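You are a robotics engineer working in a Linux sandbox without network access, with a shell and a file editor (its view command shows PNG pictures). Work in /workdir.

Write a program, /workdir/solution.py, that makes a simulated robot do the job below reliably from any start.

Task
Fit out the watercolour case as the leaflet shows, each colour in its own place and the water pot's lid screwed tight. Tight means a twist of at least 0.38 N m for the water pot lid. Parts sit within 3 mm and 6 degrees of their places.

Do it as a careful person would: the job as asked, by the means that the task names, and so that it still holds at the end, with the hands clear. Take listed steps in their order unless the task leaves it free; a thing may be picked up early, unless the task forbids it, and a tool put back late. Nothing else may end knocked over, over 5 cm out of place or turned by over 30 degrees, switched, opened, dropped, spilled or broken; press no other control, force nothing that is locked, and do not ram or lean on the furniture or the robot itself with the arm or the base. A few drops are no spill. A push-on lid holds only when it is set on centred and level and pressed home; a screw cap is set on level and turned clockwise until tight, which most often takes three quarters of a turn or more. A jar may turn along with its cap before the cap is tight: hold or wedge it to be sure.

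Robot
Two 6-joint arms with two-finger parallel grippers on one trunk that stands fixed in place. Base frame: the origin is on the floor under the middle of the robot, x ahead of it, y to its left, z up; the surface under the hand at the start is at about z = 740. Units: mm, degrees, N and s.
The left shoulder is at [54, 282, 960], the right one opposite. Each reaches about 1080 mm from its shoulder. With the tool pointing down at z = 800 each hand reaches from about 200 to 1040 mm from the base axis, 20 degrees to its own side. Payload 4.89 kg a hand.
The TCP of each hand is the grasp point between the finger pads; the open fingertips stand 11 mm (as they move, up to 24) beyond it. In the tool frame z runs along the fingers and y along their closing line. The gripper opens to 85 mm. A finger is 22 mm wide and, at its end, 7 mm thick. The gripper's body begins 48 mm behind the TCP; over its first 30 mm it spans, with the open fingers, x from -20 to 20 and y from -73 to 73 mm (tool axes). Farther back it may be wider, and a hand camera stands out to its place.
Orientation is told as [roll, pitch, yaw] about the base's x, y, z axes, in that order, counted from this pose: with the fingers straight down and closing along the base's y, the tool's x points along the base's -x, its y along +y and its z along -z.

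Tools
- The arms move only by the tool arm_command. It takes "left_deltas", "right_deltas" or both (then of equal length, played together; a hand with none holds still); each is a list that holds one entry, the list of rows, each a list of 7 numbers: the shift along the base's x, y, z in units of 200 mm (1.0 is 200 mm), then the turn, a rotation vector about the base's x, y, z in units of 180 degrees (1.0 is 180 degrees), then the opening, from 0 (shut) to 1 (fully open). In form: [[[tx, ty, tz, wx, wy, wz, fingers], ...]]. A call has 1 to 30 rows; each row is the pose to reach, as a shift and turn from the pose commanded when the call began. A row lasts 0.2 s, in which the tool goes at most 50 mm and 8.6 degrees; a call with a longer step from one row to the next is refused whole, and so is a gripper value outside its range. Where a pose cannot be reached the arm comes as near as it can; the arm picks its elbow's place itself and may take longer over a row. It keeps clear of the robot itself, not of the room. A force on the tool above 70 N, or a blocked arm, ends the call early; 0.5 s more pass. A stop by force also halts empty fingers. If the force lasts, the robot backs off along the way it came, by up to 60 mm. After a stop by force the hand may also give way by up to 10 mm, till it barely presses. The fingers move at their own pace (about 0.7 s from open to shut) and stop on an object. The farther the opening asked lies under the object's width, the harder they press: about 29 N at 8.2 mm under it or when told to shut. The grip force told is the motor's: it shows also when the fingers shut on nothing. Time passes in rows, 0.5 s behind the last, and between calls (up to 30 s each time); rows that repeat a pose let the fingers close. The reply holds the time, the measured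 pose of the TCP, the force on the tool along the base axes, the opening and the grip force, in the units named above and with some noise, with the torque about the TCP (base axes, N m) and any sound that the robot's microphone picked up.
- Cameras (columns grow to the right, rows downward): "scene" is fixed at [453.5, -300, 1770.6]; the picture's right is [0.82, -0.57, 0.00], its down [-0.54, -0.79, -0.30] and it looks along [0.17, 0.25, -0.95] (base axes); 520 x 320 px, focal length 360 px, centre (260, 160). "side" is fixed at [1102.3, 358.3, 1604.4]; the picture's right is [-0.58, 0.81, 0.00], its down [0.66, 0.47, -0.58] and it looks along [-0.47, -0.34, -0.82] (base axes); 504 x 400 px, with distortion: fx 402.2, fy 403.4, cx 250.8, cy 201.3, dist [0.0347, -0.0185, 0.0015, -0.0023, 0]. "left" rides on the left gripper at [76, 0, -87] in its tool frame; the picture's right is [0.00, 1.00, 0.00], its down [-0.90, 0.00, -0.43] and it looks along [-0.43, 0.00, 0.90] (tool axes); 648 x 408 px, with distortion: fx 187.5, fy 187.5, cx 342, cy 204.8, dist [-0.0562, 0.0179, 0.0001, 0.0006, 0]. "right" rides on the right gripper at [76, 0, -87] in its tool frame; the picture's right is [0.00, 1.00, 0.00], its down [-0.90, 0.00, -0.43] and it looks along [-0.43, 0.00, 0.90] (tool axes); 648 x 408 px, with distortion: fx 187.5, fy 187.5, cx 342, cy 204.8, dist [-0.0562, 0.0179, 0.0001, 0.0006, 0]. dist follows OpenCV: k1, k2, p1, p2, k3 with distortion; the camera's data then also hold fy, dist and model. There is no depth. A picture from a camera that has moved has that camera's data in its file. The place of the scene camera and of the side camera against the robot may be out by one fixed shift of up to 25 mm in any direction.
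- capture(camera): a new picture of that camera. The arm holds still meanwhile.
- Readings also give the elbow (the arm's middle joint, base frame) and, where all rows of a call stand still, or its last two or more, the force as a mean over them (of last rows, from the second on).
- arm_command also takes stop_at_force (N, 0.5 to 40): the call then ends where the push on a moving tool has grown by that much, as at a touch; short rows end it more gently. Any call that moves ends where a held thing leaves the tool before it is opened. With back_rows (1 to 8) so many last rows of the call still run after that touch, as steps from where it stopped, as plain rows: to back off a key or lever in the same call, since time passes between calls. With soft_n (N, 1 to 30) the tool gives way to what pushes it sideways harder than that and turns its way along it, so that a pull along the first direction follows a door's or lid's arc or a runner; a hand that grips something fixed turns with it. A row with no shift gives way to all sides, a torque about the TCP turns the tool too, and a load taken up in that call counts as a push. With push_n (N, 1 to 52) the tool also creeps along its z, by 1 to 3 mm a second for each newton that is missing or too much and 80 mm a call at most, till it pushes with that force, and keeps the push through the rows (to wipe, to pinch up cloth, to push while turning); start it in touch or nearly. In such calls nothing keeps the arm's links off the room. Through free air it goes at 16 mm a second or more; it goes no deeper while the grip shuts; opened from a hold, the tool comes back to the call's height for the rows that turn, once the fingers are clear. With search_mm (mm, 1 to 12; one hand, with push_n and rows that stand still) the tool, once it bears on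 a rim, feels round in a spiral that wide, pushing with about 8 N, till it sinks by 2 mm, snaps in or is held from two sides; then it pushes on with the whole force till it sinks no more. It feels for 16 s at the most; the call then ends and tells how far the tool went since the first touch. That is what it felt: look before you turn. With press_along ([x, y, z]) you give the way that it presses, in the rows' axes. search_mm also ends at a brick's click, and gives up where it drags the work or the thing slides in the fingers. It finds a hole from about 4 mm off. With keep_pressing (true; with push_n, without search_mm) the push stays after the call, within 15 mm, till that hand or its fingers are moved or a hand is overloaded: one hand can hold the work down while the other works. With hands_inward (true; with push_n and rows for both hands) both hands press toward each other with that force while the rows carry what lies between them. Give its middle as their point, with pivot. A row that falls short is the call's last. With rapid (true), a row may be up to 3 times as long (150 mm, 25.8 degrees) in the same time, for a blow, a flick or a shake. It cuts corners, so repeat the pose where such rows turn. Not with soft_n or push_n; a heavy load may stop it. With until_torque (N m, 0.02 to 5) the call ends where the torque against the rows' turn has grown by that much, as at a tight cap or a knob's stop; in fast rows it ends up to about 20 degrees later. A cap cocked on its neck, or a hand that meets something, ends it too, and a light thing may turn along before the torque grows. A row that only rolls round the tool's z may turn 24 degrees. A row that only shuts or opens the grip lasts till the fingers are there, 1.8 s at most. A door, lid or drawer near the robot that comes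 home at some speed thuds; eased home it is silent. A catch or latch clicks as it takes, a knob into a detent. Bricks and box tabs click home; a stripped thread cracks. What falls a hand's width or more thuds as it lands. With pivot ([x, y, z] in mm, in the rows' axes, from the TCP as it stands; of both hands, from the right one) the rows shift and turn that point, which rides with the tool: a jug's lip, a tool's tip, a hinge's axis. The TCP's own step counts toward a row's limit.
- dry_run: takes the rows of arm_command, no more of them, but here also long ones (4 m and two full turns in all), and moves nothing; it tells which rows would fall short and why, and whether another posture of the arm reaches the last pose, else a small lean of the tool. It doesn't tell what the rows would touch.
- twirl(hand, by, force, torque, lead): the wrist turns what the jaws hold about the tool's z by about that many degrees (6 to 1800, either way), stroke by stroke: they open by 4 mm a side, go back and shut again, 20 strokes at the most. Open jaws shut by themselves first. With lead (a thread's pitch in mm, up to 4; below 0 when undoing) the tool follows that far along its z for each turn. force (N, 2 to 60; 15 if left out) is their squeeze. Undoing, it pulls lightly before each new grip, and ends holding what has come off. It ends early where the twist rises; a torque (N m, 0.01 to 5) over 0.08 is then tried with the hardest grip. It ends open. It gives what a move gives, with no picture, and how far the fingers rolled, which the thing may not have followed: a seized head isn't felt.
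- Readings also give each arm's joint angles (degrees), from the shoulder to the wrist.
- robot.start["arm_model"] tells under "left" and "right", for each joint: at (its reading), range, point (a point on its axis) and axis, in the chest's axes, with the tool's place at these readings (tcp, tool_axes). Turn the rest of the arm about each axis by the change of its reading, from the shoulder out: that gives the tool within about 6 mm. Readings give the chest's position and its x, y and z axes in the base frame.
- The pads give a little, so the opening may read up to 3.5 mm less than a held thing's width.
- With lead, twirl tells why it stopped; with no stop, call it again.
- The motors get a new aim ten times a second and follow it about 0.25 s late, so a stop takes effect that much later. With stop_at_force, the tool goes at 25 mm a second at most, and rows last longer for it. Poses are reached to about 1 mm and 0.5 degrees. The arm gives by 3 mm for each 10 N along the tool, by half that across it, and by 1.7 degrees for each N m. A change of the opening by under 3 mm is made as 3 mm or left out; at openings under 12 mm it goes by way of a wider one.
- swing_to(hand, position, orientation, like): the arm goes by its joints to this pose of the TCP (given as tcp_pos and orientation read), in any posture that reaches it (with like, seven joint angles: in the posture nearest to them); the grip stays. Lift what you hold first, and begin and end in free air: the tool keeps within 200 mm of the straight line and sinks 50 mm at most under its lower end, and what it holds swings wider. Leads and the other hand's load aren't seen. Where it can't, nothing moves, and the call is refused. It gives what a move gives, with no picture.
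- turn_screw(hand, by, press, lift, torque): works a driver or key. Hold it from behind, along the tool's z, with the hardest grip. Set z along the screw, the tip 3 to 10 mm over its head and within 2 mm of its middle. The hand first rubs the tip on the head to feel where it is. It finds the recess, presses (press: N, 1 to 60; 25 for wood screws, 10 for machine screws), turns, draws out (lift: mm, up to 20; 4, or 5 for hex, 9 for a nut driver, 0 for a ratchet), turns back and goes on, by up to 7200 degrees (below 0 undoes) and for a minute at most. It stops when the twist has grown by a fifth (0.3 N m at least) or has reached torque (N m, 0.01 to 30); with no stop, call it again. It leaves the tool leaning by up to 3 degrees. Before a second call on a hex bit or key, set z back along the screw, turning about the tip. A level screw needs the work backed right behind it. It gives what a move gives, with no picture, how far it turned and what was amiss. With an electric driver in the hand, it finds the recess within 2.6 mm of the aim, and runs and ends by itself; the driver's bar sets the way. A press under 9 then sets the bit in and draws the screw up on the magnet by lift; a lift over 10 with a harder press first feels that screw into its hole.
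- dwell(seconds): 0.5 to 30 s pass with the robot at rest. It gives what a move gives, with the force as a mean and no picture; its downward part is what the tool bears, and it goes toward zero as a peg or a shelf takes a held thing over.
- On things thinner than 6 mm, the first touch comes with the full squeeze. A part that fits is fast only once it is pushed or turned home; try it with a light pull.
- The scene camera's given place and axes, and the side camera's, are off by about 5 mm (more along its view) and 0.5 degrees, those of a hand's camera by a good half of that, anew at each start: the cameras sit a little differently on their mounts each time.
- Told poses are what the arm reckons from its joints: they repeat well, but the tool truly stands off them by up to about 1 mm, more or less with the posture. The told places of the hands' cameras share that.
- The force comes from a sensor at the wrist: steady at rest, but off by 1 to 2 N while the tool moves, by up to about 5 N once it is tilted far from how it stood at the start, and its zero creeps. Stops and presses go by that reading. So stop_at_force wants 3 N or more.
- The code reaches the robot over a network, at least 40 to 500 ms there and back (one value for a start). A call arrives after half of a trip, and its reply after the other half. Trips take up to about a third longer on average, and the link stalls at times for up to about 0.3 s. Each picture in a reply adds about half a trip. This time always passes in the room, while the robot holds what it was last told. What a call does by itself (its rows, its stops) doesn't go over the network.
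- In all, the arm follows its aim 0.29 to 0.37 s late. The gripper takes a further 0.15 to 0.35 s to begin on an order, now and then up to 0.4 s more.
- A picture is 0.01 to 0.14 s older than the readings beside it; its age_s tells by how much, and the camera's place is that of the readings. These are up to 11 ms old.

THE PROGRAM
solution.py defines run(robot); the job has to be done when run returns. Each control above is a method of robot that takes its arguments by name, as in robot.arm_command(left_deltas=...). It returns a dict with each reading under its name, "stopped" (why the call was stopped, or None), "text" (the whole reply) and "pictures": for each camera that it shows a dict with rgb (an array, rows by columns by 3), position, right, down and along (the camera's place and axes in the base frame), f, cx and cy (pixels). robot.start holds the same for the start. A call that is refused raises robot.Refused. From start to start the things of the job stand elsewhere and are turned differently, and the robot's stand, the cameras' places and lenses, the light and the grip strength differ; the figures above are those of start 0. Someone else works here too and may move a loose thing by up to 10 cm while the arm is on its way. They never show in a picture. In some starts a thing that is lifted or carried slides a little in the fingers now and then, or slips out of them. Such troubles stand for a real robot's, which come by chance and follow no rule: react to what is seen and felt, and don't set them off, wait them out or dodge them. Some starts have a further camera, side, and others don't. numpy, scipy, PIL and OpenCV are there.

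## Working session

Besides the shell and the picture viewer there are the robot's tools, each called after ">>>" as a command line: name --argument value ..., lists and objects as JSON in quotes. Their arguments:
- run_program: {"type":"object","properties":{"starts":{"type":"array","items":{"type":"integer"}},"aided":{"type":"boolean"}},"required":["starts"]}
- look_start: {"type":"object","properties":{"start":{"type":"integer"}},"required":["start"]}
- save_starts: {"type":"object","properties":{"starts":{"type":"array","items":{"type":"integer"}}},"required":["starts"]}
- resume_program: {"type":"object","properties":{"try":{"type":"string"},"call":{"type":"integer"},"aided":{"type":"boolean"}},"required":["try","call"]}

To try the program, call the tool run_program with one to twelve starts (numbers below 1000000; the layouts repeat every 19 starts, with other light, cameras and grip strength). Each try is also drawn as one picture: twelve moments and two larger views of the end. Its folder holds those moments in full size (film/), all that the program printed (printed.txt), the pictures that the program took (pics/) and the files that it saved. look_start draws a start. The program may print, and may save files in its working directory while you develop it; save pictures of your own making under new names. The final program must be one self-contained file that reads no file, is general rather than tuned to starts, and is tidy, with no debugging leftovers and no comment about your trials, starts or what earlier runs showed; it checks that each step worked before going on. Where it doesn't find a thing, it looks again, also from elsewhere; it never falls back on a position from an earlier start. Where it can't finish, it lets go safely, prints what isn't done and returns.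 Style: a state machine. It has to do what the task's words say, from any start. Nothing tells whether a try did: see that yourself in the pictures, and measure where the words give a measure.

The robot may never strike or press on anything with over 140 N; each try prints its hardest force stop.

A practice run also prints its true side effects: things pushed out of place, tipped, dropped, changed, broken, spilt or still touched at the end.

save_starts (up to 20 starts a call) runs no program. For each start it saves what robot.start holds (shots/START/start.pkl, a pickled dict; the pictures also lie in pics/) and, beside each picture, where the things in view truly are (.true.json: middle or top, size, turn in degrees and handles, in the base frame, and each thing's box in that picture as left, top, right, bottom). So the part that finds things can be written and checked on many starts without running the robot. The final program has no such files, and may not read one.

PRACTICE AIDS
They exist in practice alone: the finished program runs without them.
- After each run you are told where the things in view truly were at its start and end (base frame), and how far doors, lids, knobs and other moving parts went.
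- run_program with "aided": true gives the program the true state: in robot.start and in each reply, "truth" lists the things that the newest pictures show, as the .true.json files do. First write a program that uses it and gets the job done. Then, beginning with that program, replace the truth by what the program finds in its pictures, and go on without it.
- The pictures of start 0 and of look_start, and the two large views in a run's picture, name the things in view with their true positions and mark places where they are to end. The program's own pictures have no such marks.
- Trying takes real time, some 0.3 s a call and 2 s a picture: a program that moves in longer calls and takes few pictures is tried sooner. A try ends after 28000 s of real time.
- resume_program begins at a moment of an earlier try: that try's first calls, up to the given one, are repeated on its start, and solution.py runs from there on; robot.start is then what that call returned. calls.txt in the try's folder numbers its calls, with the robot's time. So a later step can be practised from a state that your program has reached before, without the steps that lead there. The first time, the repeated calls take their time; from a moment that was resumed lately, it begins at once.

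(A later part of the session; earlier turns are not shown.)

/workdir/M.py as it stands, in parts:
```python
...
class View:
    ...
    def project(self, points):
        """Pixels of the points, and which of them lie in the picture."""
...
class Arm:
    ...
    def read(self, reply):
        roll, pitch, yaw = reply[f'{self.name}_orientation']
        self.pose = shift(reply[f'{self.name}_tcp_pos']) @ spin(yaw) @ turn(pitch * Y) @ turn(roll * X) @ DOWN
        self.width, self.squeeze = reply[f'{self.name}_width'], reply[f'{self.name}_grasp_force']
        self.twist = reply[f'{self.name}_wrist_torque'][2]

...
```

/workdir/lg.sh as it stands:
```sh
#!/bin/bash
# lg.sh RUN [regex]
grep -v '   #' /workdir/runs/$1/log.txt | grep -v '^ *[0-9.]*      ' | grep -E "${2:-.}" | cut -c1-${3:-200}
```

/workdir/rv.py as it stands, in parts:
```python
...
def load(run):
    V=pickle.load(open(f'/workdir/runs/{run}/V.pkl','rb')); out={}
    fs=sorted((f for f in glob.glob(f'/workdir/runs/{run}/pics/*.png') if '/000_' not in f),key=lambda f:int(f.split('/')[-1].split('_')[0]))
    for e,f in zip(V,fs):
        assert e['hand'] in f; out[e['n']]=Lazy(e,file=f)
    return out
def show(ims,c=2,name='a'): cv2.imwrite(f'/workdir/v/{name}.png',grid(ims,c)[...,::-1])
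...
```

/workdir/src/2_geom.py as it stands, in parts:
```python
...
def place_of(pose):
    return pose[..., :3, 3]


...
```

>>> run_program --starts '[1,2,3,4,5,14]' --aided true

```text
start 1: the program ran to its end; ended at 868 s after 442 calls; force stops 0; side effects: palette lid is still touched; picture: runs/014_start1/film.png
truly, at the start (base frame, mm): watercolour case middle [715.0, -160.0, 760.0], turned -90.0 degrees; pan rail middle [580.0, -445.0, 753.0], turned -90.0 degrees; white paint pan middle [771.0, 43.0, 756.0], turned 163.0 degrees; yellow paint pan middle [716.0, 123.0, 756.0], turned -72.0 degrees; orange paint pan middle [521.0, 174.0, 749.0], turned 11.0 degrees; red paint pan middle [545.0, 30.0, 756.0], turned -44.0 degrees; pink paint pan middle [564.0, -46.0, 756.0], turned 3.0 degrees; purple paint pan middle [690.0, 214.0, 756.0], turned 161.0 degrees; pan rail middle [650.0, -445.0, 753.0], turned -90.0 degrees; blue paint pan middle [576.0, 315.0, 747.0], turned -69.0 degrees; teal paint pan middle [635.0, 305.0, 747.0], turned -94.0 degrees; green paint pan middle [756.0, 319.0, 747.0], turned 78.0 degrees; beige paint pan middle [606.0, 86.0, 756.0], turned 142.0 degrees; brown paint pan middle [607.0, 164.0, 756.0], turned -20.0 degrees; black paint pan middle [673.0, 67.0, 756.0], turned 116.0 degrees; china mixing dish middle [674.0, -588.0, 756.0], turned -16.0 degrees
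truly, at the end (base frame, mm): watercolour case middle [715.0, -160.0, 760.0], turned -90.0 degrees; pan rail middle [580.0, -445.0, 753.0], turned -90.0 degrees; white paint pan middle [770.0, 41.0, 756.0], turned 163.0 degrees; yellow paint pan middle [717.0, 122.0, 756.0], turned -73.0 degrees; orange paint pan middle [521.0, 174.0, 749.0], turned 11.0 degrees; red paint pan middle [546.0, 29.0, 756.0], turned -44.0 degrees; pink paint pan middle [564.0, -46.0, 756.0], turned 3.0 degrees; purple paint pan middle [690.0, 214.0, 756.0], turned 161.0 degrees; pan rail middle [647.0, -415.0, 753.0], turned -90.0 degrees; blue paint pan middle [576.0, 315.0, 747.0], turned -69.0 degrees; teal paint pan middle [635.0, 305.0, 747.0], turned -94.0 degrees; green paint pan middle [756.0, 319.0, 747.0], turned 78.0 degrees; beige paint pan middle [606.0, 86.0, 756.0], turned 142.0 degrees; brown paint pan middle [607.0, 164.0, 756.0], turned -20.0 degrees; black paint pan middle [673.0, 67.0, 756.0], turned 116.0 degrees; china mixing dish middle [673.0, -588.0, 756.0], turned -16.0 degrees
Setback with the lid: it slid in the fingers
Setback with the lid: it slid in the fingers
Setback with the lid: it slid in the fingers
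Setback with the lid: it slid in the fingers
Setback with the lid: it slid in the fingers
Setback with the lid: it slid in the fingers
Setback with the lid: it slid in the fingers
Not done: lid.
t 868.2 cpu 16

start 2: the program ran to its end; ended at 523 s after 292 calls; force stops 0; side effects: palette lid is still touched; picture: runs/014_start2/film.png
truly, at the start (base frame, mm): watercolour case middle [715.0, -10.0, 760.0], turned -90.0 degrees; pan rail middle [587.0, -360.0, 753.0], turned -83.0 degrees; white paint pan middle [543.0, 397.0, 756.0], turned -116.0 degrees; yellow paint pan middle [718.0, 177.0, 756.0], turned 119.0 degrees; orange paint pan middle [690.0, 415.0, 756.0], turned 35.0 degrees; red paint pan middle [522.0, 268.0, 751.0], turned -147.0 degrees; pink paint pan middle [608.0, 322.0, 756.0], turned -84.0 degrees; purple paint pan middle [762.0, 291.0, 756.0], turned -97.0 degrees; pan rail middle [650.0, -295.0, 753.0], turned -90.0 degrees; blue paint pan middle [579.0, 126.0, 756.0], turned 159.0 degrees; teal paint pan middle [640.0, 205.0, 756.0], turned 130.0 degrees; green paint pan middle [639.0, 429.0, 752.0], turned -177.0 degrees; beige paint pan middle [795.0, 398.0, 756.0], turned -90.0 degrees; brown paint pan middle [726.0, 243.0, 756.0], turned 101.0 degrees; black paint pan middle [794.0, 185.0, 756.0], turned 69.0 degrees; china mixing dish middle [785.0, -433.0, 756.0], turned 174.0 degrees
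truly, at the end (base frame, mm): watercolour case middle [715.0, -11.0, 760.0], turned -90.0 degrees; pan rail middle [587.0, -360.0, 753.0], turned -83.0 degrees; white paint pan middle [543.0, 396.0, 756.0], turned -117.0 degrees; yellow paint pan middle [718.0, 176.0, 756.0], turned 120.0 degrees; orange paint pan middle [691.0, 414.0, 756.0], turned 35.0 degrees; red paint pan middle [522.0, 268.0, 751.0], turned -147.0 degrees; pink paint pan middle [608.0, 322.0, 756.0], turned -84.0 degrees; purple paint pan middle [762.0, 291.0, 756.0], turned -97.0 degrees; pan rail middle [650.0, -295.0, 753.0], turned -90.0 degrees; blue paint pan middle [579.0, 126.0, 756.0], turned 159.0 degrees; teal paint pan middle [640.0, 205.0, 756.0], turned 130.0 degrees; green paint pan middle [639.0, 430.0, 752.0], turned -179.0 degrees; beige paint pan middle [795.0, 398.0, 756.0], turned -90.0 degrees; brown paint pan middle [726.0, 243.0, 756.0], turned 101.0 degrees; black paint pan middle [794.0, 185.0, 756.0], turned 69.0 degrees; china mixing dish middle [785.0, -435.0, 756.0], turned 173.0 degrees
Not done: lid.
t 522.9 cpu 16

start 3: the program ran to its end; ended at 674 s after 339 calls; force stops 0; side effects: palette lid is still touched; picture: runs/014_start3/film.png
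truly, at the start (base frame, mm): watercolour case middle [715.0, 40.0, 760.0], turned -90.0 degrees; pan rail middle [769.0, -318.0, 753.0], turned -5.0 degrees; white paint pan middle [563.0, 455.0, 756.0], turned -105.0 degrees; yellow paint pan middle [674.0, 359.0, 756.0], turned -149.0 degrees; orange paint pan middle [714.0, 226.0, 756.0], turned 18.0 degrees; red paint pan middle [547.0, 187.0, 756.0], turned 54.0 degrees; pink paint pan middle [693.0, 543.0, 747.0], turned 124.0 degrees; purple paint pan middle [792.0, 297.0, 756.0], turned 131.0 degrees; pan rail middle [650.0, -245.0, 753.0], turned -90.0 degrees; blue paint pan middle [792.0, 249.0, 756.0], turned 84.0 degrees; teal paint pan middle [590.0, 385.0, 756.0], turned -94.0 degrees; green paint pan middle [792.0, 372.0, 756.0], turned 171.0 degrees; beige paint pan middle [522.0, 343.0, 751.0], turned -33.0 degrees; brown paint pan middle [745.0, 479.0, 752.0], turned 121.0 degrees; black paint pan middle [734.0, 294.0, 756.0], turned -141.0 degrees; china mixing dish middle [734.0, -394.0, 756.0], turned 128.0 degrees
truly, at the end (base frame, mm): watercolour case middle [716.0, 40.0, 760.0], turned -90.0 degrees; pan rail middle [769.0, -318.0, 753.0], turned -5.0 degrees; white paint pan middle [564.0, 455.0, 756.0], turned -104.0 degrees; yellow paint pan middle [674.0, 359.0, 756.0], turned -150.0 degrees; orange paint pan middle [714.0, 226.0, 756.0], turned 18.0 degrees; red paint pan middle [547.0, 187.0, 756.0], turned 54.0 degrees; pink paint pan middle [693.0, 543.0, 747.0], turned 124.0 degrees; purple paint pan middle [792.0, 297.0, 756.0], turned 131.0 degrees; pan rail middle [650.0, -245.0, 753.0], turned -90.0 degrees; blue paint pan middle [792.0, 249.0, 756.0], turned 84.0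 degrees; teal paint pan middle [590.0, 385.0, 756.0], turned -94.0 degrees; green paint pan middle [792.0, 372.0, 756.0], turned 171.0 degrees; beige paint pan middle [522.0, 343.0, 751.0], turned -33.0 degrees; brown paint pan middle [745.0, 480.0, 752.0], turned 118.0 degrees; black paint pan middle [734.0, 294.0, 756.0], turned -141.0 degrees; china mixing dish middle [734.0, -395.0, 755.0], turned 128.0 degrees
Setback with the lid: it slid in the fingers
Setback with the lid: it slid in the fingers
Setback with the lid: it slid in the fingers
Not done: lid.
t 673.4 cpu 16

start 4: the program ran to its end; ended at 438 s after 266 calls; force stops 0; side effects: palette lid is still touched; picture: runs/014_start4/film.png
truly, at the start (base frame, mm): watercolour case middle [815.0, -10.0, 760.0], turned -90.0 degrees; pan rail middle [669.0, -364.0, 753.0], turned -111.0 degrees; white paint pan middle [720.0, 412.0, 756.0], turned -85.0 degrees; yellow paint pan middle [873.0, 264.0, 756.0], turned 173.0 degrees; orange paint pan middle [799.0, 218.0, 756.0], turned 79.0 degrees; red paint pan middle [620.0, 106.0, 749.0], turned -19.0 degrees; pink paint pan middle [703.0, 475.0, 747.0], turned -4.0 degrees; purple paint pan middle [727.0, 239.0, 756.0], turned -117.0 degrees; pan rail middle [750.0, -295.0, 753.0], turned -90.0 degrees; blue paint pan middle [668.0, 174.0, 756.0], turned -102.0 degrees; teal paint pan middle [724.0, 333.0, 756.0], turned 140.0 degrees; green paint pan middle [822.0, 445.0, 747.0], turned 78.0 degrees; beige paint pan middle [759.0, 455.0, 747.0], turned 67.0 degrees; brown paint pan middle [649.0, 237.0, 756.0], turned -16.0 degrees; black paint pan middle [685.0, 299.0, 756.0], turned -2.0 degrees; china mixing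 dish middle [891.0, -422.0, 756.0], turned 9.0 degrees
truly, at the end (base frame, mm): watercolour case middle [815.0, -11.0, 760.0], turned -90.0 degrees; pan rail middle [669.0, -364.0, 753.0], turned -111.0 degrees; white paint pan middle [720.0, 412.0, 756.0], turned -85.0 degrees; yellow paint pan middle [872.0, 264.0, 756.0], turned 173.0 degrees; orange paint pan middle [798.0, 217.0, 756.0], turned 79.0 degrees; red paint pan middle [620.0, 106.0, 749.0], turned -19.0 degrees; pink paint pan middle [703.0, 475.0, 747.0], turned -4.0 degrees; purple paint pan middle [725.0, 238.0, 756.0], turned -117.0 degrees; blue paint pan middle [668.0, 174.0, 756.0], turned -102.0 degrees; teal paint pan middle [724.0, 333.0, 756.0], turned 140.0 degrees; green paint pan middle [822.0, 445.0, 747.0], turned 78.0 degrees; beige paint pan middle [759.0, 455.0, 747.0], turned 67.0 degrees; brown paint pan middle [649.0, 237.0, 756.0], turned -16.0 degrees; black paint pan middle [685.0, 299.0, 756.0], turned -2.0 degrees; china mixing dish middle [890.0, -424.0, 756.0], turned 9.0 degrees; lifting sponge middle [880.0, -210.0, 759.0], turned -90.0 degrees
Not done: lid.
t 437.6 cpu 14

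start 5: the program ran to its end; ended at 462 s after 271 calls; force stops 0; side effects: palette lid is still touched; picture: runs/014_start5/film.png
truly, at the start (base frame, mm): watercolour case middle [715.0, -10.0, 760.0], turned -90.0 degrees; pan rail middle [580.0, -295.0, 753.0], turned -90.0 degrees; white paint pan middle [521.0, 423.0, 749.0], turned 50.0 degrees; yellow paint pan middle [803.0, 366.0, 756.0], turned -88.0 degrees; orange paint pan middle [732.0, 408.0, 756.0], turned 140.0 degrees; red paint pan middle [770.0, 252.0, 756.0], turned -141.0 degrees; pink paint pan middle [593.0, 351.0, 756.0], turned -55.0 degrees; purple paint pan middle [702.0, 329.0, 756.0], turned -47.0 degrees; pan rail middle [650.0, -295.0, 753.0], turned -90.0 degrees; blue paint pan middle [696.0, 266.0, 756.0], turned 67.0 degrees; teal paint pan middle [531.0, 94.0, 752.0], turned -112.0 degrees; green paint pan middle [532.0, 312.0, 753.0], turned 43.0 degrees; beige paint pan middle [740.0, 497.0, 747.0], turned 74.0 degrees; brown paint pan middle [571.0, 475.0, 747.0], turned 94.0 degrees; black paint pan middle [626.0, 444.0, 749.0], turned -133.0 degrees; china mixing dish middle [669.0, -434.0, 756.0], turned 24.0 degrees
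truly, at the end (base frame, mm): watercolour case middle [715.0, -10.0, 760.0], turned -90.0 degrees; pan rail middle [580.0, -295.0, 753.0], turned -90.0 degrees; white paint pan middle [521.0, 423.0, 749.0], turned 50.0 degrees; yellow paint pan middle [803.0, 366.0, 756.0], turned -88.0 degrees; orange paint pan middle [733.0, 407.0, 756.0], turned 140.0 degrees; red paint pan middle [770.0, 252.0, 756.0], turned -141.0 degrees; pink paint pan middle [593.0, 351.0, 756.0], turned -55.0 degrees; purple paint pan middle [702.0, 329.0, 756.0], turned -47.0 degrees; pan rail middle [650.0, -295.0, 753.0], turned -90.0 degrees; blue paint pan middle [696.0, 266.0, 756.0], turned 67.0 degrees; teal paint pan middle [530.0, 94.0, 752.0], turned -111.0 degrees; green paint pan middle [531.0, 311.0, 752.0], turned 42.0 degrees; beige paint pan middle [740.0, 497.0, 747.0], turned 74.0 degrees; brown paint pan middle [571.0, 475.0, 747.0], turned 94.0 degrees; black paint pan middle [626.0, 444.0, 749.0], turned -133.0 degrees; china mixing dish middle [669.0, -435.0, 756.0], turned 23.0 degrees
Not done: lid.
t 461.7 cpu 14

start 14: the program ran to its end; ended at 596 s after 294 calls; force stops 0; side effects: palette lid is still touched; picture: runs/014_start14/film.png
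truly, at the start (base frame, mm): watercolour case middle [815.0, -10.0, 760.0], turned -90.0 degrees; pan rail middle [679.0, -354.0, 753.0], turned -94.0 degrees; white paint pan middle [723.0, 201.0, 756.0], turned -77.0 degrees; yellow paint pan middle [687.0, 313.0, 756.0], turned -147.0 degrees; orange paint pan middle [787.0, 384.0, 756.0], turned 100.0 degrees; red paint pan middle [613.0, 339.0, 747.0], turned 11.0 degrees; pink paint pan middle [767.0, 496.0, 747.0], turned 124.0 degrees; purple paint pan middle [865.0, 377.0, 756.0], turned 42.0 degrees; pan rail middle [750.0, -295.0, 753.0], turned -90.0 degrees; blue paint pan middle [810.0, 237.0, 756.0], turned 21.0 degrees; teal paint pan middle [818.0, 440.0, 747.0], turned 147.0 degrees; green paint pan middle [676.0, 142.0, 756.0], turned 139.0 degrees; beige paint pan middle [819.0, 291.0, 756.0], turned 118.0 degrees; brown paint pan middle [724.0, 410.0, 756.0], turned -147.0 degrees; black paint pan middle [626.0, 240.0, 751.0], turned 102.0 degrees; china mixing dish middle [894.0, -399.0, 756.0], turned -1.0 degrees
truly, at the end (base frame, mm): watercolour case middle [815.0, -10.0, 760.0], turned -90.0 degrees; pan rail middle [679.0, -354.0, 753.0], turned -94.0 degrees; white paint pan middle [722.0, 200.0, 756.0], turned -77.0 degrees; yellow paint pan middle [687.0, 313.0, 756.0], turned -147.0 degrees; orange paint pan middle [788.0, 384.0, 756.0], turned 100.0 degrees; red paint pan middle [613.0, 339.0, 747.0], turned 11.0 degrees; pink paint pan middle [767.0, 496.0, 747.0], turned 124.0 degrees; purple paint pan middle [865.0, 376.0, 756.0], turned 42.0 degrees; pan rail middle [750.0, -295.0, 753.0], turned -90.0 degrees; blue paint pan middle [810.0, 237.0, 756.0], turned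 21.0 degrees; teal paint pan middle [818.0, 440.0, 747.0], turned 147.0 degrees; green paint pan middle [676.0, 142.0, 756.0], turned 139.0 degrees; beige paint pan middle [819.0, 291.0, 756.0], turned 118.0 degrees; brown paint pan middle [724.0, 410.0, 756.0], turned -147.0 degrees; black paint pan middle [625.0, 240.0, 751.0], turned 101.0 degrees; china mixing dish middle [819.0, -390.0, 756.0], turned 1.0 degrees
Not done: lid.
t 595.8 cpu 15
```

```bash
cd /workdir; for s in 1 2 3 4 5 14; do echo == $s; ./lg.sh 014_start$s 'PROBE|TURN|held|height|SETBACK' 150 | cut -c8- | tr '\n' ';' | sed 's/PROBE//g; s/TURN//g; s/  */ /g'; echo; done
```

```text
== 1
 held 0.2 0.2 case (713.5 -159.6 749.8|t0.0 y0.4); height -0.4; held -0.9 0.2 case (713.6 -160.4 749.8|t0.0 y0.2); SETBACK it slid in the fingers; height -0.4; held -1.3 -0.1 case (713.6 -160.5 749.8|t0.0 y0.2); SETBACK it slid in the fingers; height -0.8; held -0.6 1.3 case (713.7 -160.5 749.8|t0.0 y0.2); SETBACK it slid in the fingers; height -0.4; held -0.6 0.4 case (713.7 -160.4 749.8|t0.0 y0.2); SETBACK it slid in the fingers; height -0.4; held -0.5 0.7 case (713.4 -160.6 749.8|t0.0 y0.2); SETBACK it slid in the fingers; height -0.8; held 0.0 2.7 case (713.6 -160.1 749.8|t0.0 y0.3); SETBACK it slid in the fingers; height 2.1; held 0.8 2.1 case (713.3 -160.5 749.8|t0.0 y0.3); SETBACK it slid in the fingers; height -0.3; held -0.2 0.8 case (713.4 -160.5 749.8|t0.0 y0.3); 0 0 0 0.0 -0.1 [0.3 0.2]; 1 0 0 -0.2 0.0 [ 0.8 -0.2]; -1 0 0 0.0 -0.3 [-0.7 -0.5]; 0 1 0 -0.5 -4.9 [0.3 1.1]; 0 -1 0 1.9 -3.3 [0.1 0.3]; 2 0 0 -4.6 -4.7 [1.6 0.2]; -2 0 0 2.0 1.9 [-1.6 -0.6]; 0 2 0 -4.8 -4.9 [0.1 1.6]; 0 -2 0 2.3 2.2 [ 0.2 -2.1]; 0 0 45 -4.8 -4.8 [ 0.2 -0. ]; 0 0 90 -4.6 -4.7 [0.1 0.1]; 0 0 135 -4.8 -4.9 [0.2 0.1]; 0 0 180 -2.0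 -5.0 [-0.2 0.5]; 15 [ 0.6 -0.1 -5.3]; 30 [ 0.6 -0.3 -5.4]; 45 [ 0.7 -0.1 -5.5]; 60 [ 0.8 0.1 -5.7]; 75 [ 0.7 -0.1 -5.6]; 90 [ 0.6 -0. -5.7]; 105 [ 0.6 0.1 -5.8]; 120 [ 0.7 0.1 -5.8]; 135 [ 0.5 0.1 -5.9]; 150 [ 0.4 0.1 -5.9]; 165 [ 0. 0.2 -6.1]; 180 [ 0.5 0.4 -6.3]; 195 [ 0.2 0.5 -6.3]; 210 [ 0.1 0.3 -6.4];
== 2
 held 0.1 None case (715.1 -11.9 749.4|t0.0 y-0.1); height 3.0; held None 0.3 case (715.7 -12.1 749.4|t0.0 y-0.3); 0 0 0 0.2 -0.7 [ 0.3 -0. ]; 1 0 0 -0.4 -0.6 [0.6 0.5]; -1 0 0 -0.8 -1.2 [-0.6 -0.3]; 0 1 0 -1.0 -1.2 [-0. 1.6]; 0 -1 0 -1.0 -0.9 [ 0.7 -1.2]; 2 0 0 -1.0 -1.0 [1.6 0.4]; -2 0 0 -1.0 -1.2 [-1.5 -0.2]; 0 2 0 -1.0 -1.1 [0.1 1.9]; 0 -2 0 -0.9 -1.3 [ 0.2 -1.9]; 0 0 45 -1.0 -1.3 [-0. -0.]; 0 0 90 -0.5 -0.7 [-0. -0.4]; 0 0 135 -0.6 -0.7 [ 0.2 -0. ]; 0 0 180 -0.5 -0.7 [-0. -0.3]; 15 [-0. 1. -1.4]; 30 [-0.2 0.8 -1.1]; 45 [-0.7 1.2 -0.8]; 60 [ 0.2 1.6 -0.8]; 75 [ 0.6 1.6 -0.6]; 90 [0.7 1.4 0.1]; 105 [0.8 1.4 0.4]; 120 [ 0.9 1. -0.3]; 135 [-0.4 1.1 -5.3]; 150 [-0.2 0.6 -5.7]; 165 [ 0.1 0.7 -6. ]; 180 [ 0.3 0.7 -6.2]; 195 [ 0.2 0.5 -6.3]; 210 [ 0.6 0.4 -6.4];
== 3
 held -0.2 -0.5 case (715.8 40.6 749.6|t0.0 y0.3); height 2.4; held -0.5 1.2 case (715.6 40.1 749.6|t0.0 y0.1); SETBACK it slid in the fingers; height 0.2; held -1.5 0.6 case (715.6 40.3 749.6|t0.0 y0.2); SETBACK it slid in the fingers; height -0.4; held -1.7 0.0 case (715.3 40.4 749.6|t0.0 y0.1); SETBACK it slid in the fingers; height 0.1; held -0.1 0.3 case (715.7 40.4 749.6|t0.0 y0.1); 0 0 0 -0.5 -0.6 [0.7 0.3]; 1 0 0 -4.6 -4.8 [0.2 0.1]; -1 0 0 -2.3 -4.9 [-0.4 -0.1]; 0 1 0 -1.8 -1.9 [0.1 0.2]; 0 -1 0 -5.0 -5.1 [ 0.2 -0.5]; 2 0 0 -1.7 -1.7 [0.9 0. ]; -2 0 0 -2.3 -4.8 [-1.1 -0.3]; 0 2 0 1.9 1.8 [-0. 1.6]; 0 -2 0 -2.1 -2.2 [-0.6 -1. ]; 0 0 45 -4.9 -5.1 [ 0.1 -0.2]; 0 0 90 -2.0 -4.9 [ 0.2 -0.2]; 0 0 135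 -2.3 -2.4 [-0.4 -0.1]; 0 0 180 -2.2 -2.1 [0.1 0. ]; 15 [ 0.1 0.1 -5.3]; 30 [ 0.2 0.2 -5.5]; 45 [ 0.1 0.1 -5.6]; 60 [ 0.2 0. -5.7]; 75 [ 0.2 0. -5.8]; 90 [ 0.3 0. -5.9]; 105 [ 0.5 0.1 -6. ]; 120 [ 0.4 0.4 -6.1]; 135 [ 0.4 0.5 -6.2]; 150 [ 0.5 0.5 -6.3]; 165 [ 0.3 0.5 -6.5]; 180 [ 0.5 0.7 -6.6]; 195 [ 0.3 0.5 -6.7]; 210 [ 0.6 0.6 -6.8];
== 4
 held 0.1 0.5 case (814.0 -10.3 750.1|t0.0 y0.1); height 3.2; held 0.3 1.2 case (814.5 -10.7 750.1|t0.0 y-0.0); 0 0 0 -5.3 -5.5 [0.1 0.9]; 1 0 0 -2.5 -5.6 [0.4 0.3]; -1 0 0 1.5 1.3 [-0.2 -0.6]; 0 1 0 -5.1 -5.3 [0.2 0.9]; 0 -1 0 -2.3 -5.2 [ 0.3 -0.1]; 2 0 0 1.5 1.4 [ 2.3 -0.1]; -2 0 0 -2.5 -5.5 [-1.4 -0.1]; 0 2 0 -5.7 -5.8 [0.1 1.8]; 0 -2 0 1.6 1.5 [-0.2 -1.9]; 0 0 45 1.2 -5.5 [0.1 0.4]; 0 0 90 -2.0 -2.7 [-0. 0.6]; 0 0 135 1.0 1.0 [ 0.2 -0. ]; 0 0 180 -2.9 -5.7 [0.7 0.5]; 15 [-0.2 0.3 -5.7]; 30 [ 0.1 0.5 -5.9]; 45 [-0. 0.4 -6.1]; 60 [-0. 0.3 -6.2]; 75 [ 0.1 0.1 -6. ]; 90 [ 0.2 -0.1 -6.2]; 105 [ 0.2 -0.1 -6.4]; 120 [ 0.2 -0.2 -6.7]; 135 [ 0.6 -0.5 -6.8]; 150 [ 0.4 -0.4 -6.9]; 165 [ 0.5 -0.6 -7.1]; 180 [ 0.5 -0.7 -7.2]; 195 [ 0.2 -0.7 -7.4]; 210 [ 0.1 -0.7 -7.4];
== 5
 held 0.4 0.3 case (716.4 -11.1 749.8|t0.0 y-0.2); height 3.1; held 0.2 -0.1 case (716.4 -11.5 749.8|t0.0 y-0.4); 0 0 0 0.0 -0.4 [0.3 0.4]; 1 0 0 -5.3 -5.2 [ 0.5 -0.2]; -1 0 0 -2.1 -5.2 [-0.8 -0.4]; 0 1 0 -2.4 -2.5 [-0.4 0.6]; 0 -1 0 -5.1 -5.1 [ 0.1 -0.1]; 2 0 0 -2.2 -2.1 [ 1.6 -0.2]; -2 0 0 -2.2 -2.2 [-0.8 0.1]; 0 2 0 -2.2 -2.3 [-0.1 0.9]; 0 -2 0 -2.3 -5.1 [-0.2 -1. ]; 0 0 45 -5.1 -5.2 [0.1 0. ]; 0 0 90 -2.3 -2.2 [-0.2 0.4]; 0 0 135 1.8 1.7 [-0.1 -0.5]; 0 0 180 1.9 1.8 [0.1 0.1]; 15 [ 0.3 0. -5.4]; 30 [ 0.1 -0.1 -5.5]; 45 [-0.1 0.1 -5.6]; 60 [-0.1 0.3 -5.7]; 75 [-0.4 0.8 -5.8]; 90 [-0.3 0.8 -6. ]; 105 [-0.6 0.9 -6.1]; 120 [-0.3 1.1 -6.2]; 135 [-0.2 1.3 -6.3]; 150 [ 0.2 1.3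 -6.6]; 165 [ 0.2 1.5 -6.8]; 180 [ 0.5 1.4 -6.9]; 195 [ 0.8 1.6 -6.8]; 210 [ 0.9 1.4 -6.9];
== 14
SETBACK the grip missed; held 1.5 1.1 case (815.1 -9.6 749.0|t0.0 y-0.1); height -0.0; held -0.8 -0.3 case (814.7 -10.2 749.0|t0.0 y-0.3); 0 0 0 -5.3 -5.3 [ 0.9 -0.1]; 1 0 0 -2.6 -5.2 [ 1.1 -0. ]; -1 0 0 1.2 1.1 [-0.8 -0.4]; 0 1 0 -2.2 -5.2 [0.5 1.2]; 0 -1 0 -2.3 -5.4 [ 0.4 -0.5]; 2 0 0 -5.2 -5.3 [2. 0.1]; -2 0 0 1.6 1.5 [-1.7 0.1]; 0 2 0 1.4 1.3 [-0.4 1.7]; 0 -2 0 -0.6 -5.2 [ 0.5 -0.6]; 0 0 45 -2.9 -5.3 [ 0.7 -0.9]; 0 0 90 -5.2 -5.3 [-0.1 -0.3]; 0 0 135 -5.2 -5.3 [ 0. -0.3]; 0 0 180 -5.5 -5.6 [ 0.2 -0.1]; 15 [ 0. -0. -5.8]; 30 [ 0.1 -0.3 -5.8]; 45 [ 0.2 -0.2 -5.9]; 60 [ 0.3 -0.2 -6. ]; 75 [ 0.6 -0.1 -6.1]; 90 [ 0.4 -0.4 -6. ]; 105 [ 0.3 -0.5 -6.2]; 120 [ 0.4 -0.3 -6.4]; 135 [ 0.3 -0.5 -6.4]; 150 [ 0.2 -0. -6.5]; 165 [ 0.1 -0.2 -6.5]; 180 [ 0.2 -0.1 -6.7]; 195 [ 0.1 -0.1 -6.8]; 210 [ 0. -0.1 -6.9];
```

```bash
cd /workdir && for s in 2 5; do echo == $s; awk '/start_lid|bring lid/{f=1} f' runs/014_start$s/log.txt | grep -E "push_n|stop_at|PROBE|TURN" | cut -c8-220 | sed "s/{'stop_at_force': 4}/FEEL/; s/{'push_n': 8}/PUSH/; s/  */ /g" | cut -c1-150 | head -$([ $s = 2 ] && echo 70 || echo 20); done
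```

```text
== 2
 #212 r 14 FEEL o31 [760.9, -126.2, 825.0] [0.2, 0.4, 109.6] F [0.6, -0.5, 0.4] T [-0.01, 0.14, 0.02] w 40.7 40.2 stopped in row 10 (right hand): the 
 #213 r 8 PUSH o31 [761.5, -126.9, 824.0] [0.2, 0.3, 109.7] F [-0.2, -2.0, 7.2] T [0.03, 0.22, 0.04] w 40.7 39.7 
PROBE 0 0 0 0.2 -0.7 [ 0.3 -0. ]
 #217 r 14 FEEL o31 [761.6, -126.3, 824.4] [-0.2, 0.0, 109.6] F [1.1, -0.2, 0.7] T [0.02, 0.18, 0.02] w 40.7 40.3 stopped in row 10 (right hand): the 
 #218 r 8 PUSH o31 [761.9, -125.8, 824.0] [-0.2, -0.1, 109.7] F [0.3, -0.6, 7.5] T [0.07, 0.33, 0.03] w 40.7 40.4 
PROBE 1 0 0 -0.4 -0.6 [0.6 0.5]
 #222 r 14 FEEL o31 [760.3, -126.9, 824.0] [-0.2, 0.0, 109.6] F [1.0, 0.2, 0.4] T [-0.03, 0.15, 0.0] w 40.7 40.2 stopped in row 10 (right hand): the f
 #223 r 8 PUSH o31 [760.7, -126.4, 823.4] [-0.1, 0.0, 109.2] F [0.0, 0.0, 6.7] T [0.12, 0.13, 0.01] w 40.7 39.9 
PROBE -1 0 0 -0.8 -1.2 [-0.6 -0.3]
 #227 r 14 FEEL o31 [760.5, -125.5, 823.8] [0.1, 0.2, 109.7] F [0.9, 0.0, 0.3] T [-0.02, 0.14, 0.02] w 40.7 40.6 stopped in row 9 (right hand): the fo
 #228 r 8 PUSH o31 [760.9, -125.3, 823.4] [-0.2, 0.0, 109.7] F [0.1, 0.3, 7.4] T [0.1, 0.13, 0.03] w 40.7 40.2 
PROBE 0 1 0 -1.0 -1.2 [-0. 1.6]
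 #232 r 14 FEEL o31 [761.3, -127.6, 823.8] [0.1, 0.2, 109.7] F [0.4, -0.2, 0.2] T [0.02, 0.04, 0.0] w 40.7 40.0 stopped in row 9 (right hand): the for
 #233 r 8 PUSH o31 [761.6, -127.7, 823.3] [0.2, -0.2, 109.8] F [0.3, 0.8, 7.0] T [0.07, 0.15, 0.01] w 40.7 40.0 
PROBE 0 -1 0 -1.0 -0.9 [ 0.7 -1.2]
 #237 r 14 FEEL o31 [762.8, -126.5, 823.8] [0.4, 0.1, 109.7] F [0.9, -0.4, 1.0] T [0.03, 0.12, 0.01] w 40.7 40.0 stopped in row 9 (right hand): the fo
 #238 r 8 PUSH o31 [762.7, -126.1, 823.6] [0.2, 0.2, 109.8] F [-0.3, -0.3, 8.3] T [0.03, 0.29, 0.02] w 40.7 40.4 
PROBE 2 0 0 -1.0 -1.0 [1.6 0.4]
 #242 r 14 FEEL o31 [759.4, -126.9, 823.8] [0.1, 0.3, 109.8] F [1.3, -0.3, 0.6] T [0.03, 0.21, 0.0] w 40.7 40.2 stopped in row 10 (right hand): the fo
 #243 r 8 PUSH o31 [759.7, -126.9, 823.5] [-0.1, 0.2, 109.8] F [1.1, 0.0, 7.3] T [0.18, 0.29, 0.0] w 40.7 40.2 
PROBE -2 0 0 -1.0 -1.2 [-1.5 -0.2]
 #247 r 14 FEEL o31 [760.7, -124.7, 823.8] [0.1, -0.1, 109.4] F [0.9, 0.2, 0.3] T [-0.04, 0.14, 0.0] w 40.7 40.2 stopped in row 10 (right hand): the f
 #248 r 8 PUSH o31 [760.9, -124.8, 823.4] [-0.3, 0.1, 109.4] F [0.8, 0.3, 6.9] T [-0.1, 0.03, 0.0] w 40.7 39.8 
PROBE 0 2 0 -1.0 -1.1 [0.1 1.9]
 #252 r 14 FEEL o31 [760.7, -128.4, 823.9] [0.1, -0.1, 109.9] F [0.8, 0.2, 0.3] T [-0.05, 0.1, 0.01] w 40.7 39.6 stopped in row 9 (right hand): the fo
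 #253 r 8 PUSH o31 [761.1, -128.5, 823.6] [0.2, -0.2, 110.0] F [0.2, 0.9, 7.2] T [0.06, 0.09, 0.03] w 40.7 40.5 
PROBE 0 -2 0 -0.9 -1.3 [ 0.2 -1.9]
 #257 r 14 FEEL o31 [760.8, -126.5, 823.8] [0.3, 0.0, 64.6] F [0.8, 0.4, 0.7] T [-0.03, 0.16, 0.01] w 40.7 40.1 stopped in row 9 (right hand): the for
 #258 r 8 PUSH o31 [761.0, -126.2, 823.4] [0.2, -0.4, 64.6] F [0.0, 1.1, 7.5] T [0.08, 0.19, 0.03] w 40.7 40.2 
PROBE 0 0 45 -1.0 -1.3 [-0. -0.]
 #262 r 14 FEEL o31 [760.7, -126.5, 824.3] [0.1, 0.4, 19.6] F [0.7, -0.4, 0.1] T [0.07, 0.09, 0.01] w 40.7 39.9 stopped in row 10 (right hand): the fo
 #263 r 8 PUSH o31 [761.2, -126.6, 823.9] [0.3, 0.3, 19.6] F [-0.5, -0.3, 9.3] T [0.15, 0.26, 0.03] w 40.7 40.5 
PROBE 0 0 90 -0.5 -0.7 [-0. -0.4]
 #267 r 14 FEEL o31 [761.1, -127.0, 824.2] [0.0, 0.4, -25.2] F [1.4, 0.2, 0.3] T [-0.03, 0.19, 0.01] w 40.7 39.9 stopped in row 9 (right hand): the fo
 #268 r 8 PUSH o31 [761.1, -126.6, 823.9] [0.0, 0.0, -25.2] F [0.9, 1.1, 8.0] T [0.09, 0.17, 0.0] w 40.7 39.5 
PROBE 0 0 135 -0.6 -0.7 [ 0.2 -0. ]
 #272 r 14 FEEL o31 [761.2, -126.8, 824.3] [-0.4, 0.2, -70.4] F [0.2, 0.1, 0.6] T [0.02, 0.03, 0.0] w 40.7 39.8 stopped in row 10 (right hand): the fo
 #273 r 8 PUSH o31 [761.2, -126.4, 823.9] [0.0, 0.2, -70.4] F [0.3, -1.0, 9.1] T [0.11, -0.06, 0.0] w 40.7 39.7 
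PROBE 0 0 180 -0.5 -0.7 [-0. -0.3]
 #278 r 14 FEEL o31 [760.9, -126.6, 823.7] [0.0, 0.0, 109.4] F [0.1, -0.3, 0.7] T [0.02, 0.03, 0.0] w 40.7 40.1 stopped in row 11 (right hand): the fo
 #279 r 2 PUSH o31 [761.0, -125.6, 823.4] [-0.4, -0.4, 94.7] F [-2.4, 0.4, 10.0] T [0.23, 0.24, 0.07] w 40.7 40.1 
TURN 15 [-0. 1. -1.4]
 #280 r 2 PUSH o31 [760.8, -125.8, 823.7] [-0.4, -0.2, 79.8] F [-2.8, 1.2, 7.9] T [0.2, 0.19, 0.07] w 40.7 40.1 
TURN 30 [-0.2 0.8 -1.1]
 #281 r 2 PUSH o31 [760.3, -125.4, 824.0] [-0.1, -0.3, 65.0] F [-2.7, 2.4, 9.1] T [0.12, 0.16, 0.08] w 40.7 40.1 
TURN 45 [-0.7 1.2 -0.8]
 #282 r 2 PUSH o31 [761.2, -125.0, 824.0] [-0.3, -0.4, 49.7] F [-1.0, 2.0, 7.4] T [0.19, 0.06, 0.02] w 40.7 39.5 
TURN 60 [ 0.2 1.6 -0.8]
 #283 r 2 PUSH o31 [761.6, -125.0, 824.2] [-0.3, -0.5, 34.7] F [-0.6, 2.2, 9.1] T [0.27, 0.01, 0.07] w 40.7 40.5 
TURN 75 [ 0.6 1.6 -0.6]
 #284 r 2 PUSH o31 [761.7, -125.2, 824.9] [0.1, -0.6, 19.9] F [-0.5, 3.0, 10.5] T [0.24, -0.07, 0.07] w 40.7 39.6 
TURN 90 [0.7 1.4 0.1]
 #285 r 2 PUSH o31 [761.8, -125.2, 825.2] [0.0, -0.5, 4.9] F [0.6, 2.7, 8.1] T [0.09, -0.1, 0.04] w 40.7 40.0 
TURN 105 [0.8 1.4 0.4]
 #286 r 2 PUSH o31 [761.9, -125.6, 824.5] [-0.3, -0.3, -10.1] F [1.1, 2.0, 6.8] T [0.05, -0.14, 0.03] w 40.7 40.1 
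TURN 120 [ 0.9 1. -0.3]
 #287 r 2 PUSH o31 [760.6, -125.5, 819.5] [-0.3, 0.1, -25.1] F [0.4, 4.0, 2.0] T [0.0, 0.07, 0.02] w 40.7 40.4 
TURN 135 [-0.4 1.1 -5.3]
 #288 r 2 PUSH o31 [760.8, -126.0, 819.1] [0.2, 0.2, -40.2] F [-1.9, 1.8, 8.1] T [0.18, 0.21, 0.06] w 40.7 40.2 
TURN 150 [-0.2 0.6 -5.7]
 #289 r 2 PUSH o31 [761.1, -125.9, 818.8] [0.0, 0.3, -55.3] F [-0.4, 1.5, 8.4] T [0.15, -0.02, 0.04] w 40.7 40.5 
TURN 165 [ 0.1 0.7 -6. ]
 #290 r 2 PUSH o31 [761.3, -125.9, 818.6] [-0.1, 0.1, -70.1] F [0.2, 1.7, 7.0] T [0.05, -0.04, 0.03] w 40.7 39.6 
TURN 180 [ 0.3 0.7 -6.2]
 #291 r 2 PUSH o31 [761.2, -126.1, 818.5] [0.2, 0.2, -85.3] F [-0.5, 0.7, 7.8] T [0.01, 0.03, 0.05] w 40.7 40.5 
TURN 195 [ 0.2 0.5 -6.3]
 #292 r 2 PUSH o31 [761.6, -126.2, 818.4] [-0.1, 0.2, -100.3] F [-0.1, 1.2, 7.9] T [0.1, -0.03, 0.04] w 40.7 40.7 
TURN 210 [ 0.6 0.4 -6.4]
== 5
 #191 r 14 FEEL o31 [762.5, -125.9, 825.2] [0.2, -0.2, 109.3] F [0.7, -0.5, 1.4] T [0.03, 0.02, 0.0] w 40.6 36.6 stopped in row 10 (right hand): the f
 #192 r 8 PUSH o31 [762.8, -126.3, 824.8] [0.1, -0.3, 109.3] F [-0.4, -1.5, 7.8] T [0.06, 0.05, 0.0] w 40.6 36.8 
PROBE 0 0 0 0.0 -0.4 [0.3 0.4]
 #196 r 14 FEEL o31 [762.3, -126.1, 819.9] [0.0, 0.2, 109.8] F [0.3, 0.0, 1.6] T [-0.02, 0.06, 0.0] w 40.6 37.3 stopped in row 14 (right hand): the fo
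 #197 r 8 PUSH o31 [762.4, -126.0, 819.8] [0.0, 0.2, 109.8] F [-0.8, 0.0, 7.0] T [-0.05, 0.11, -0.01] w 40.6 36.5 
PROBE 1 0 0 -5.3 -5.2 [ 0.5 -0.2]
 #201 r 14 FEEL o31 [760.8, -125.9, 823.1] [0.0, 0.2, 109.8] F [-0.1, 0.0, 0.8] T [0.0, -0.05, 0.0] w 40.6 37.0 stopped in row 11 (right hand): the fo
 #202 r 8 PUSH o31 [761.1, -126.2, 819.8] [0.0, 0.2, 109.8] F [-1.5, -0.2, 9.4] T [-0.04, 0.09, -0.01] w 40.6 36.6 
PROBE -1 0 0 -2.1 -5.2 [-0.8 -0.4]
 #206 r 14 FEEL o31 [761.3, -125.6, 822.8] [0.2, -0.2, 109.3] F [0.3, -0.7, 1.0] T [0.02, -0.06, 0.01] w 40.6 36.9 stopped in row 10 (right hand): the
 #207 r 8 PUSH o31 [761.4, -125.5, 822.7] [0.2, -0.2, 109.3] F [0.4, -2.5, 8.0] T [0.01, 0.01, 0.02] w 40.6 37.0 
PROBE 0 1 0 -2.4 -2.5 [-0.4 0.6]
 #211 r 14 FEEL o31 [761.3, -126.3, 820.1] [0.0, 0.2, 109.8] F [0.3, 0.0, 1.6] T [-0.01, 0.05, 0.0] w 40.6 37.0 stopped in row 14 (right hand): the fo
 #212 r 8 PUSH o31 [761.7, -126.2, 820.0] [0.0, 0.2, 109.8] F [-1.1, -0.4, 8.9] T [-0.03, 0.13, 0.01] w 40.6 36.7 
PROBE 0 -1 0 -5.1 -5.1 [ 0.1 -0.1]
 #216 r 14 FEEL o31 [762.8, -126.4, 823.0] [-0.1, -0.5, 109.8] F [-1.1, 0.1, 0.2] T [-0.03, 0.03, 0.0] w 40.6 37.0 stopped in row 10 (right hand): the
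 #217 r 8 PUSH o31 [762.8, -126.2, 822.9] [-0.2, -0.4, 109.9] F [-2.5, -0.3, 5.8] T [-0.1, 0.15, 0.02] w 40.6 36.5 
PROBE 2 0 0 -2.2 -2.1 [ 1.6 -0.2]
 #221 r 14 FEEL o31 [761.1, -125.9, 823.0] [-0.1, 0.2, 109.3] F [1.2, 1.0, 1.3] T [-0.13, 0.0, 0.0] w 40.6 36.4 stopped in row 11 (right hand): the fo
 #222 r 8 PUSH o31 [760.9, -125.7, 822.9] [-0.2, 0.4, 109.3] F [2.0, 0.6, 7.3] T [-0.12, -0.03, 0.01] w 40.6 36.8 
```

```bash
cd /workdir && cat > s20.py <<'E'
from rv import *
ims=[]
for s in (1,2,3,4,5,14):
    V=load(f'014_start{s}'); e=[e for e in V.values() if e['state']=='bring' and e['part']=='lid'][-1]
    v=e['view']; c=v.project(place_of(e['tool'])+[0,0,-35])[0].astype(int)
    im=cv2.resize(v.rgb[c[1]-70:c[1]+70,c[0]-70:c[0]+70],None,fx=3,fy=3,interpolation=cv2.INTER_CUBIC); cv2.putText(im,str(s),(5,20),0,.7,(255,0,0),2); ims.append(im)
show(ims,3)
E
OMP_NUM_THREADS=1 python s20.py
```

```text
(no output)
```

View /workdir/v/a.png

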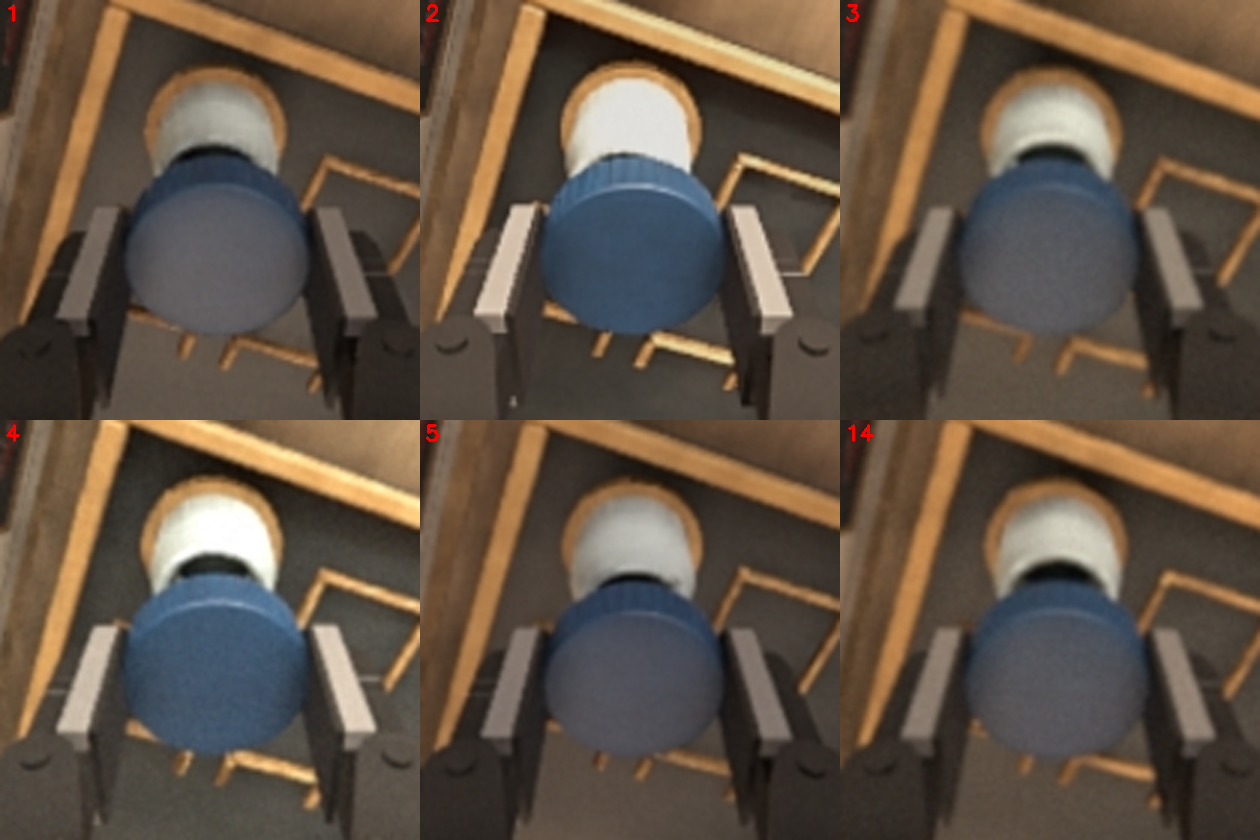

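```bash
cd /workdir && cat > s21.py <<'E'
import re,numpy as np
np.set_printoptions(precision=2,suppress=True)
for s,N in ((1,4),(2,13),(3,1),(5,1)):
    L=open(f'runs/014_start{s}/log.txt').read().split('\n'); print('start',s)
    idx=[i for i,l in enumerate(L) if 'PROBE' in l][:N]
    for i in idx:
        def g(l):
            a=re.findall(r'\[([^\]]*)\]',l); return [np.array(eval(x)) for x in a[:4]]
        up,fr,fe,pr=[g(L[i-k]) for k in (4,3,2,1)] if 'push_n' in L[i-1] else [None]*4
        dF,dT=pr[2]-fr[2],pr[3]-fr[3]
        dT2=dT-np.cross([0,0,-0.02],dF)
        r=np.array([-dT2[1],dT2[0]])/dF[2]*1000
        print(L[i][13:40].ljust(28),'free',up[3][:2],fr[3][:2],'feel',fe[3][:2],'push',pr[3][:2],dF,'r',r.round(0), 'at',pr[0][:2])
E
python s21.py; grep -m3 -B1 -A12 "torque" runs/014_start2/calls.txt | head -30
```

```text
start 1Traceback (most recent call last):
  File "/workdir/s21.py", line 10, in <module>
    dF,dT=pr[2]-fr[2],pr[3]-fr[3]
          ~~^^^
TypeError: 'NoneType' object is not subscriptable
```

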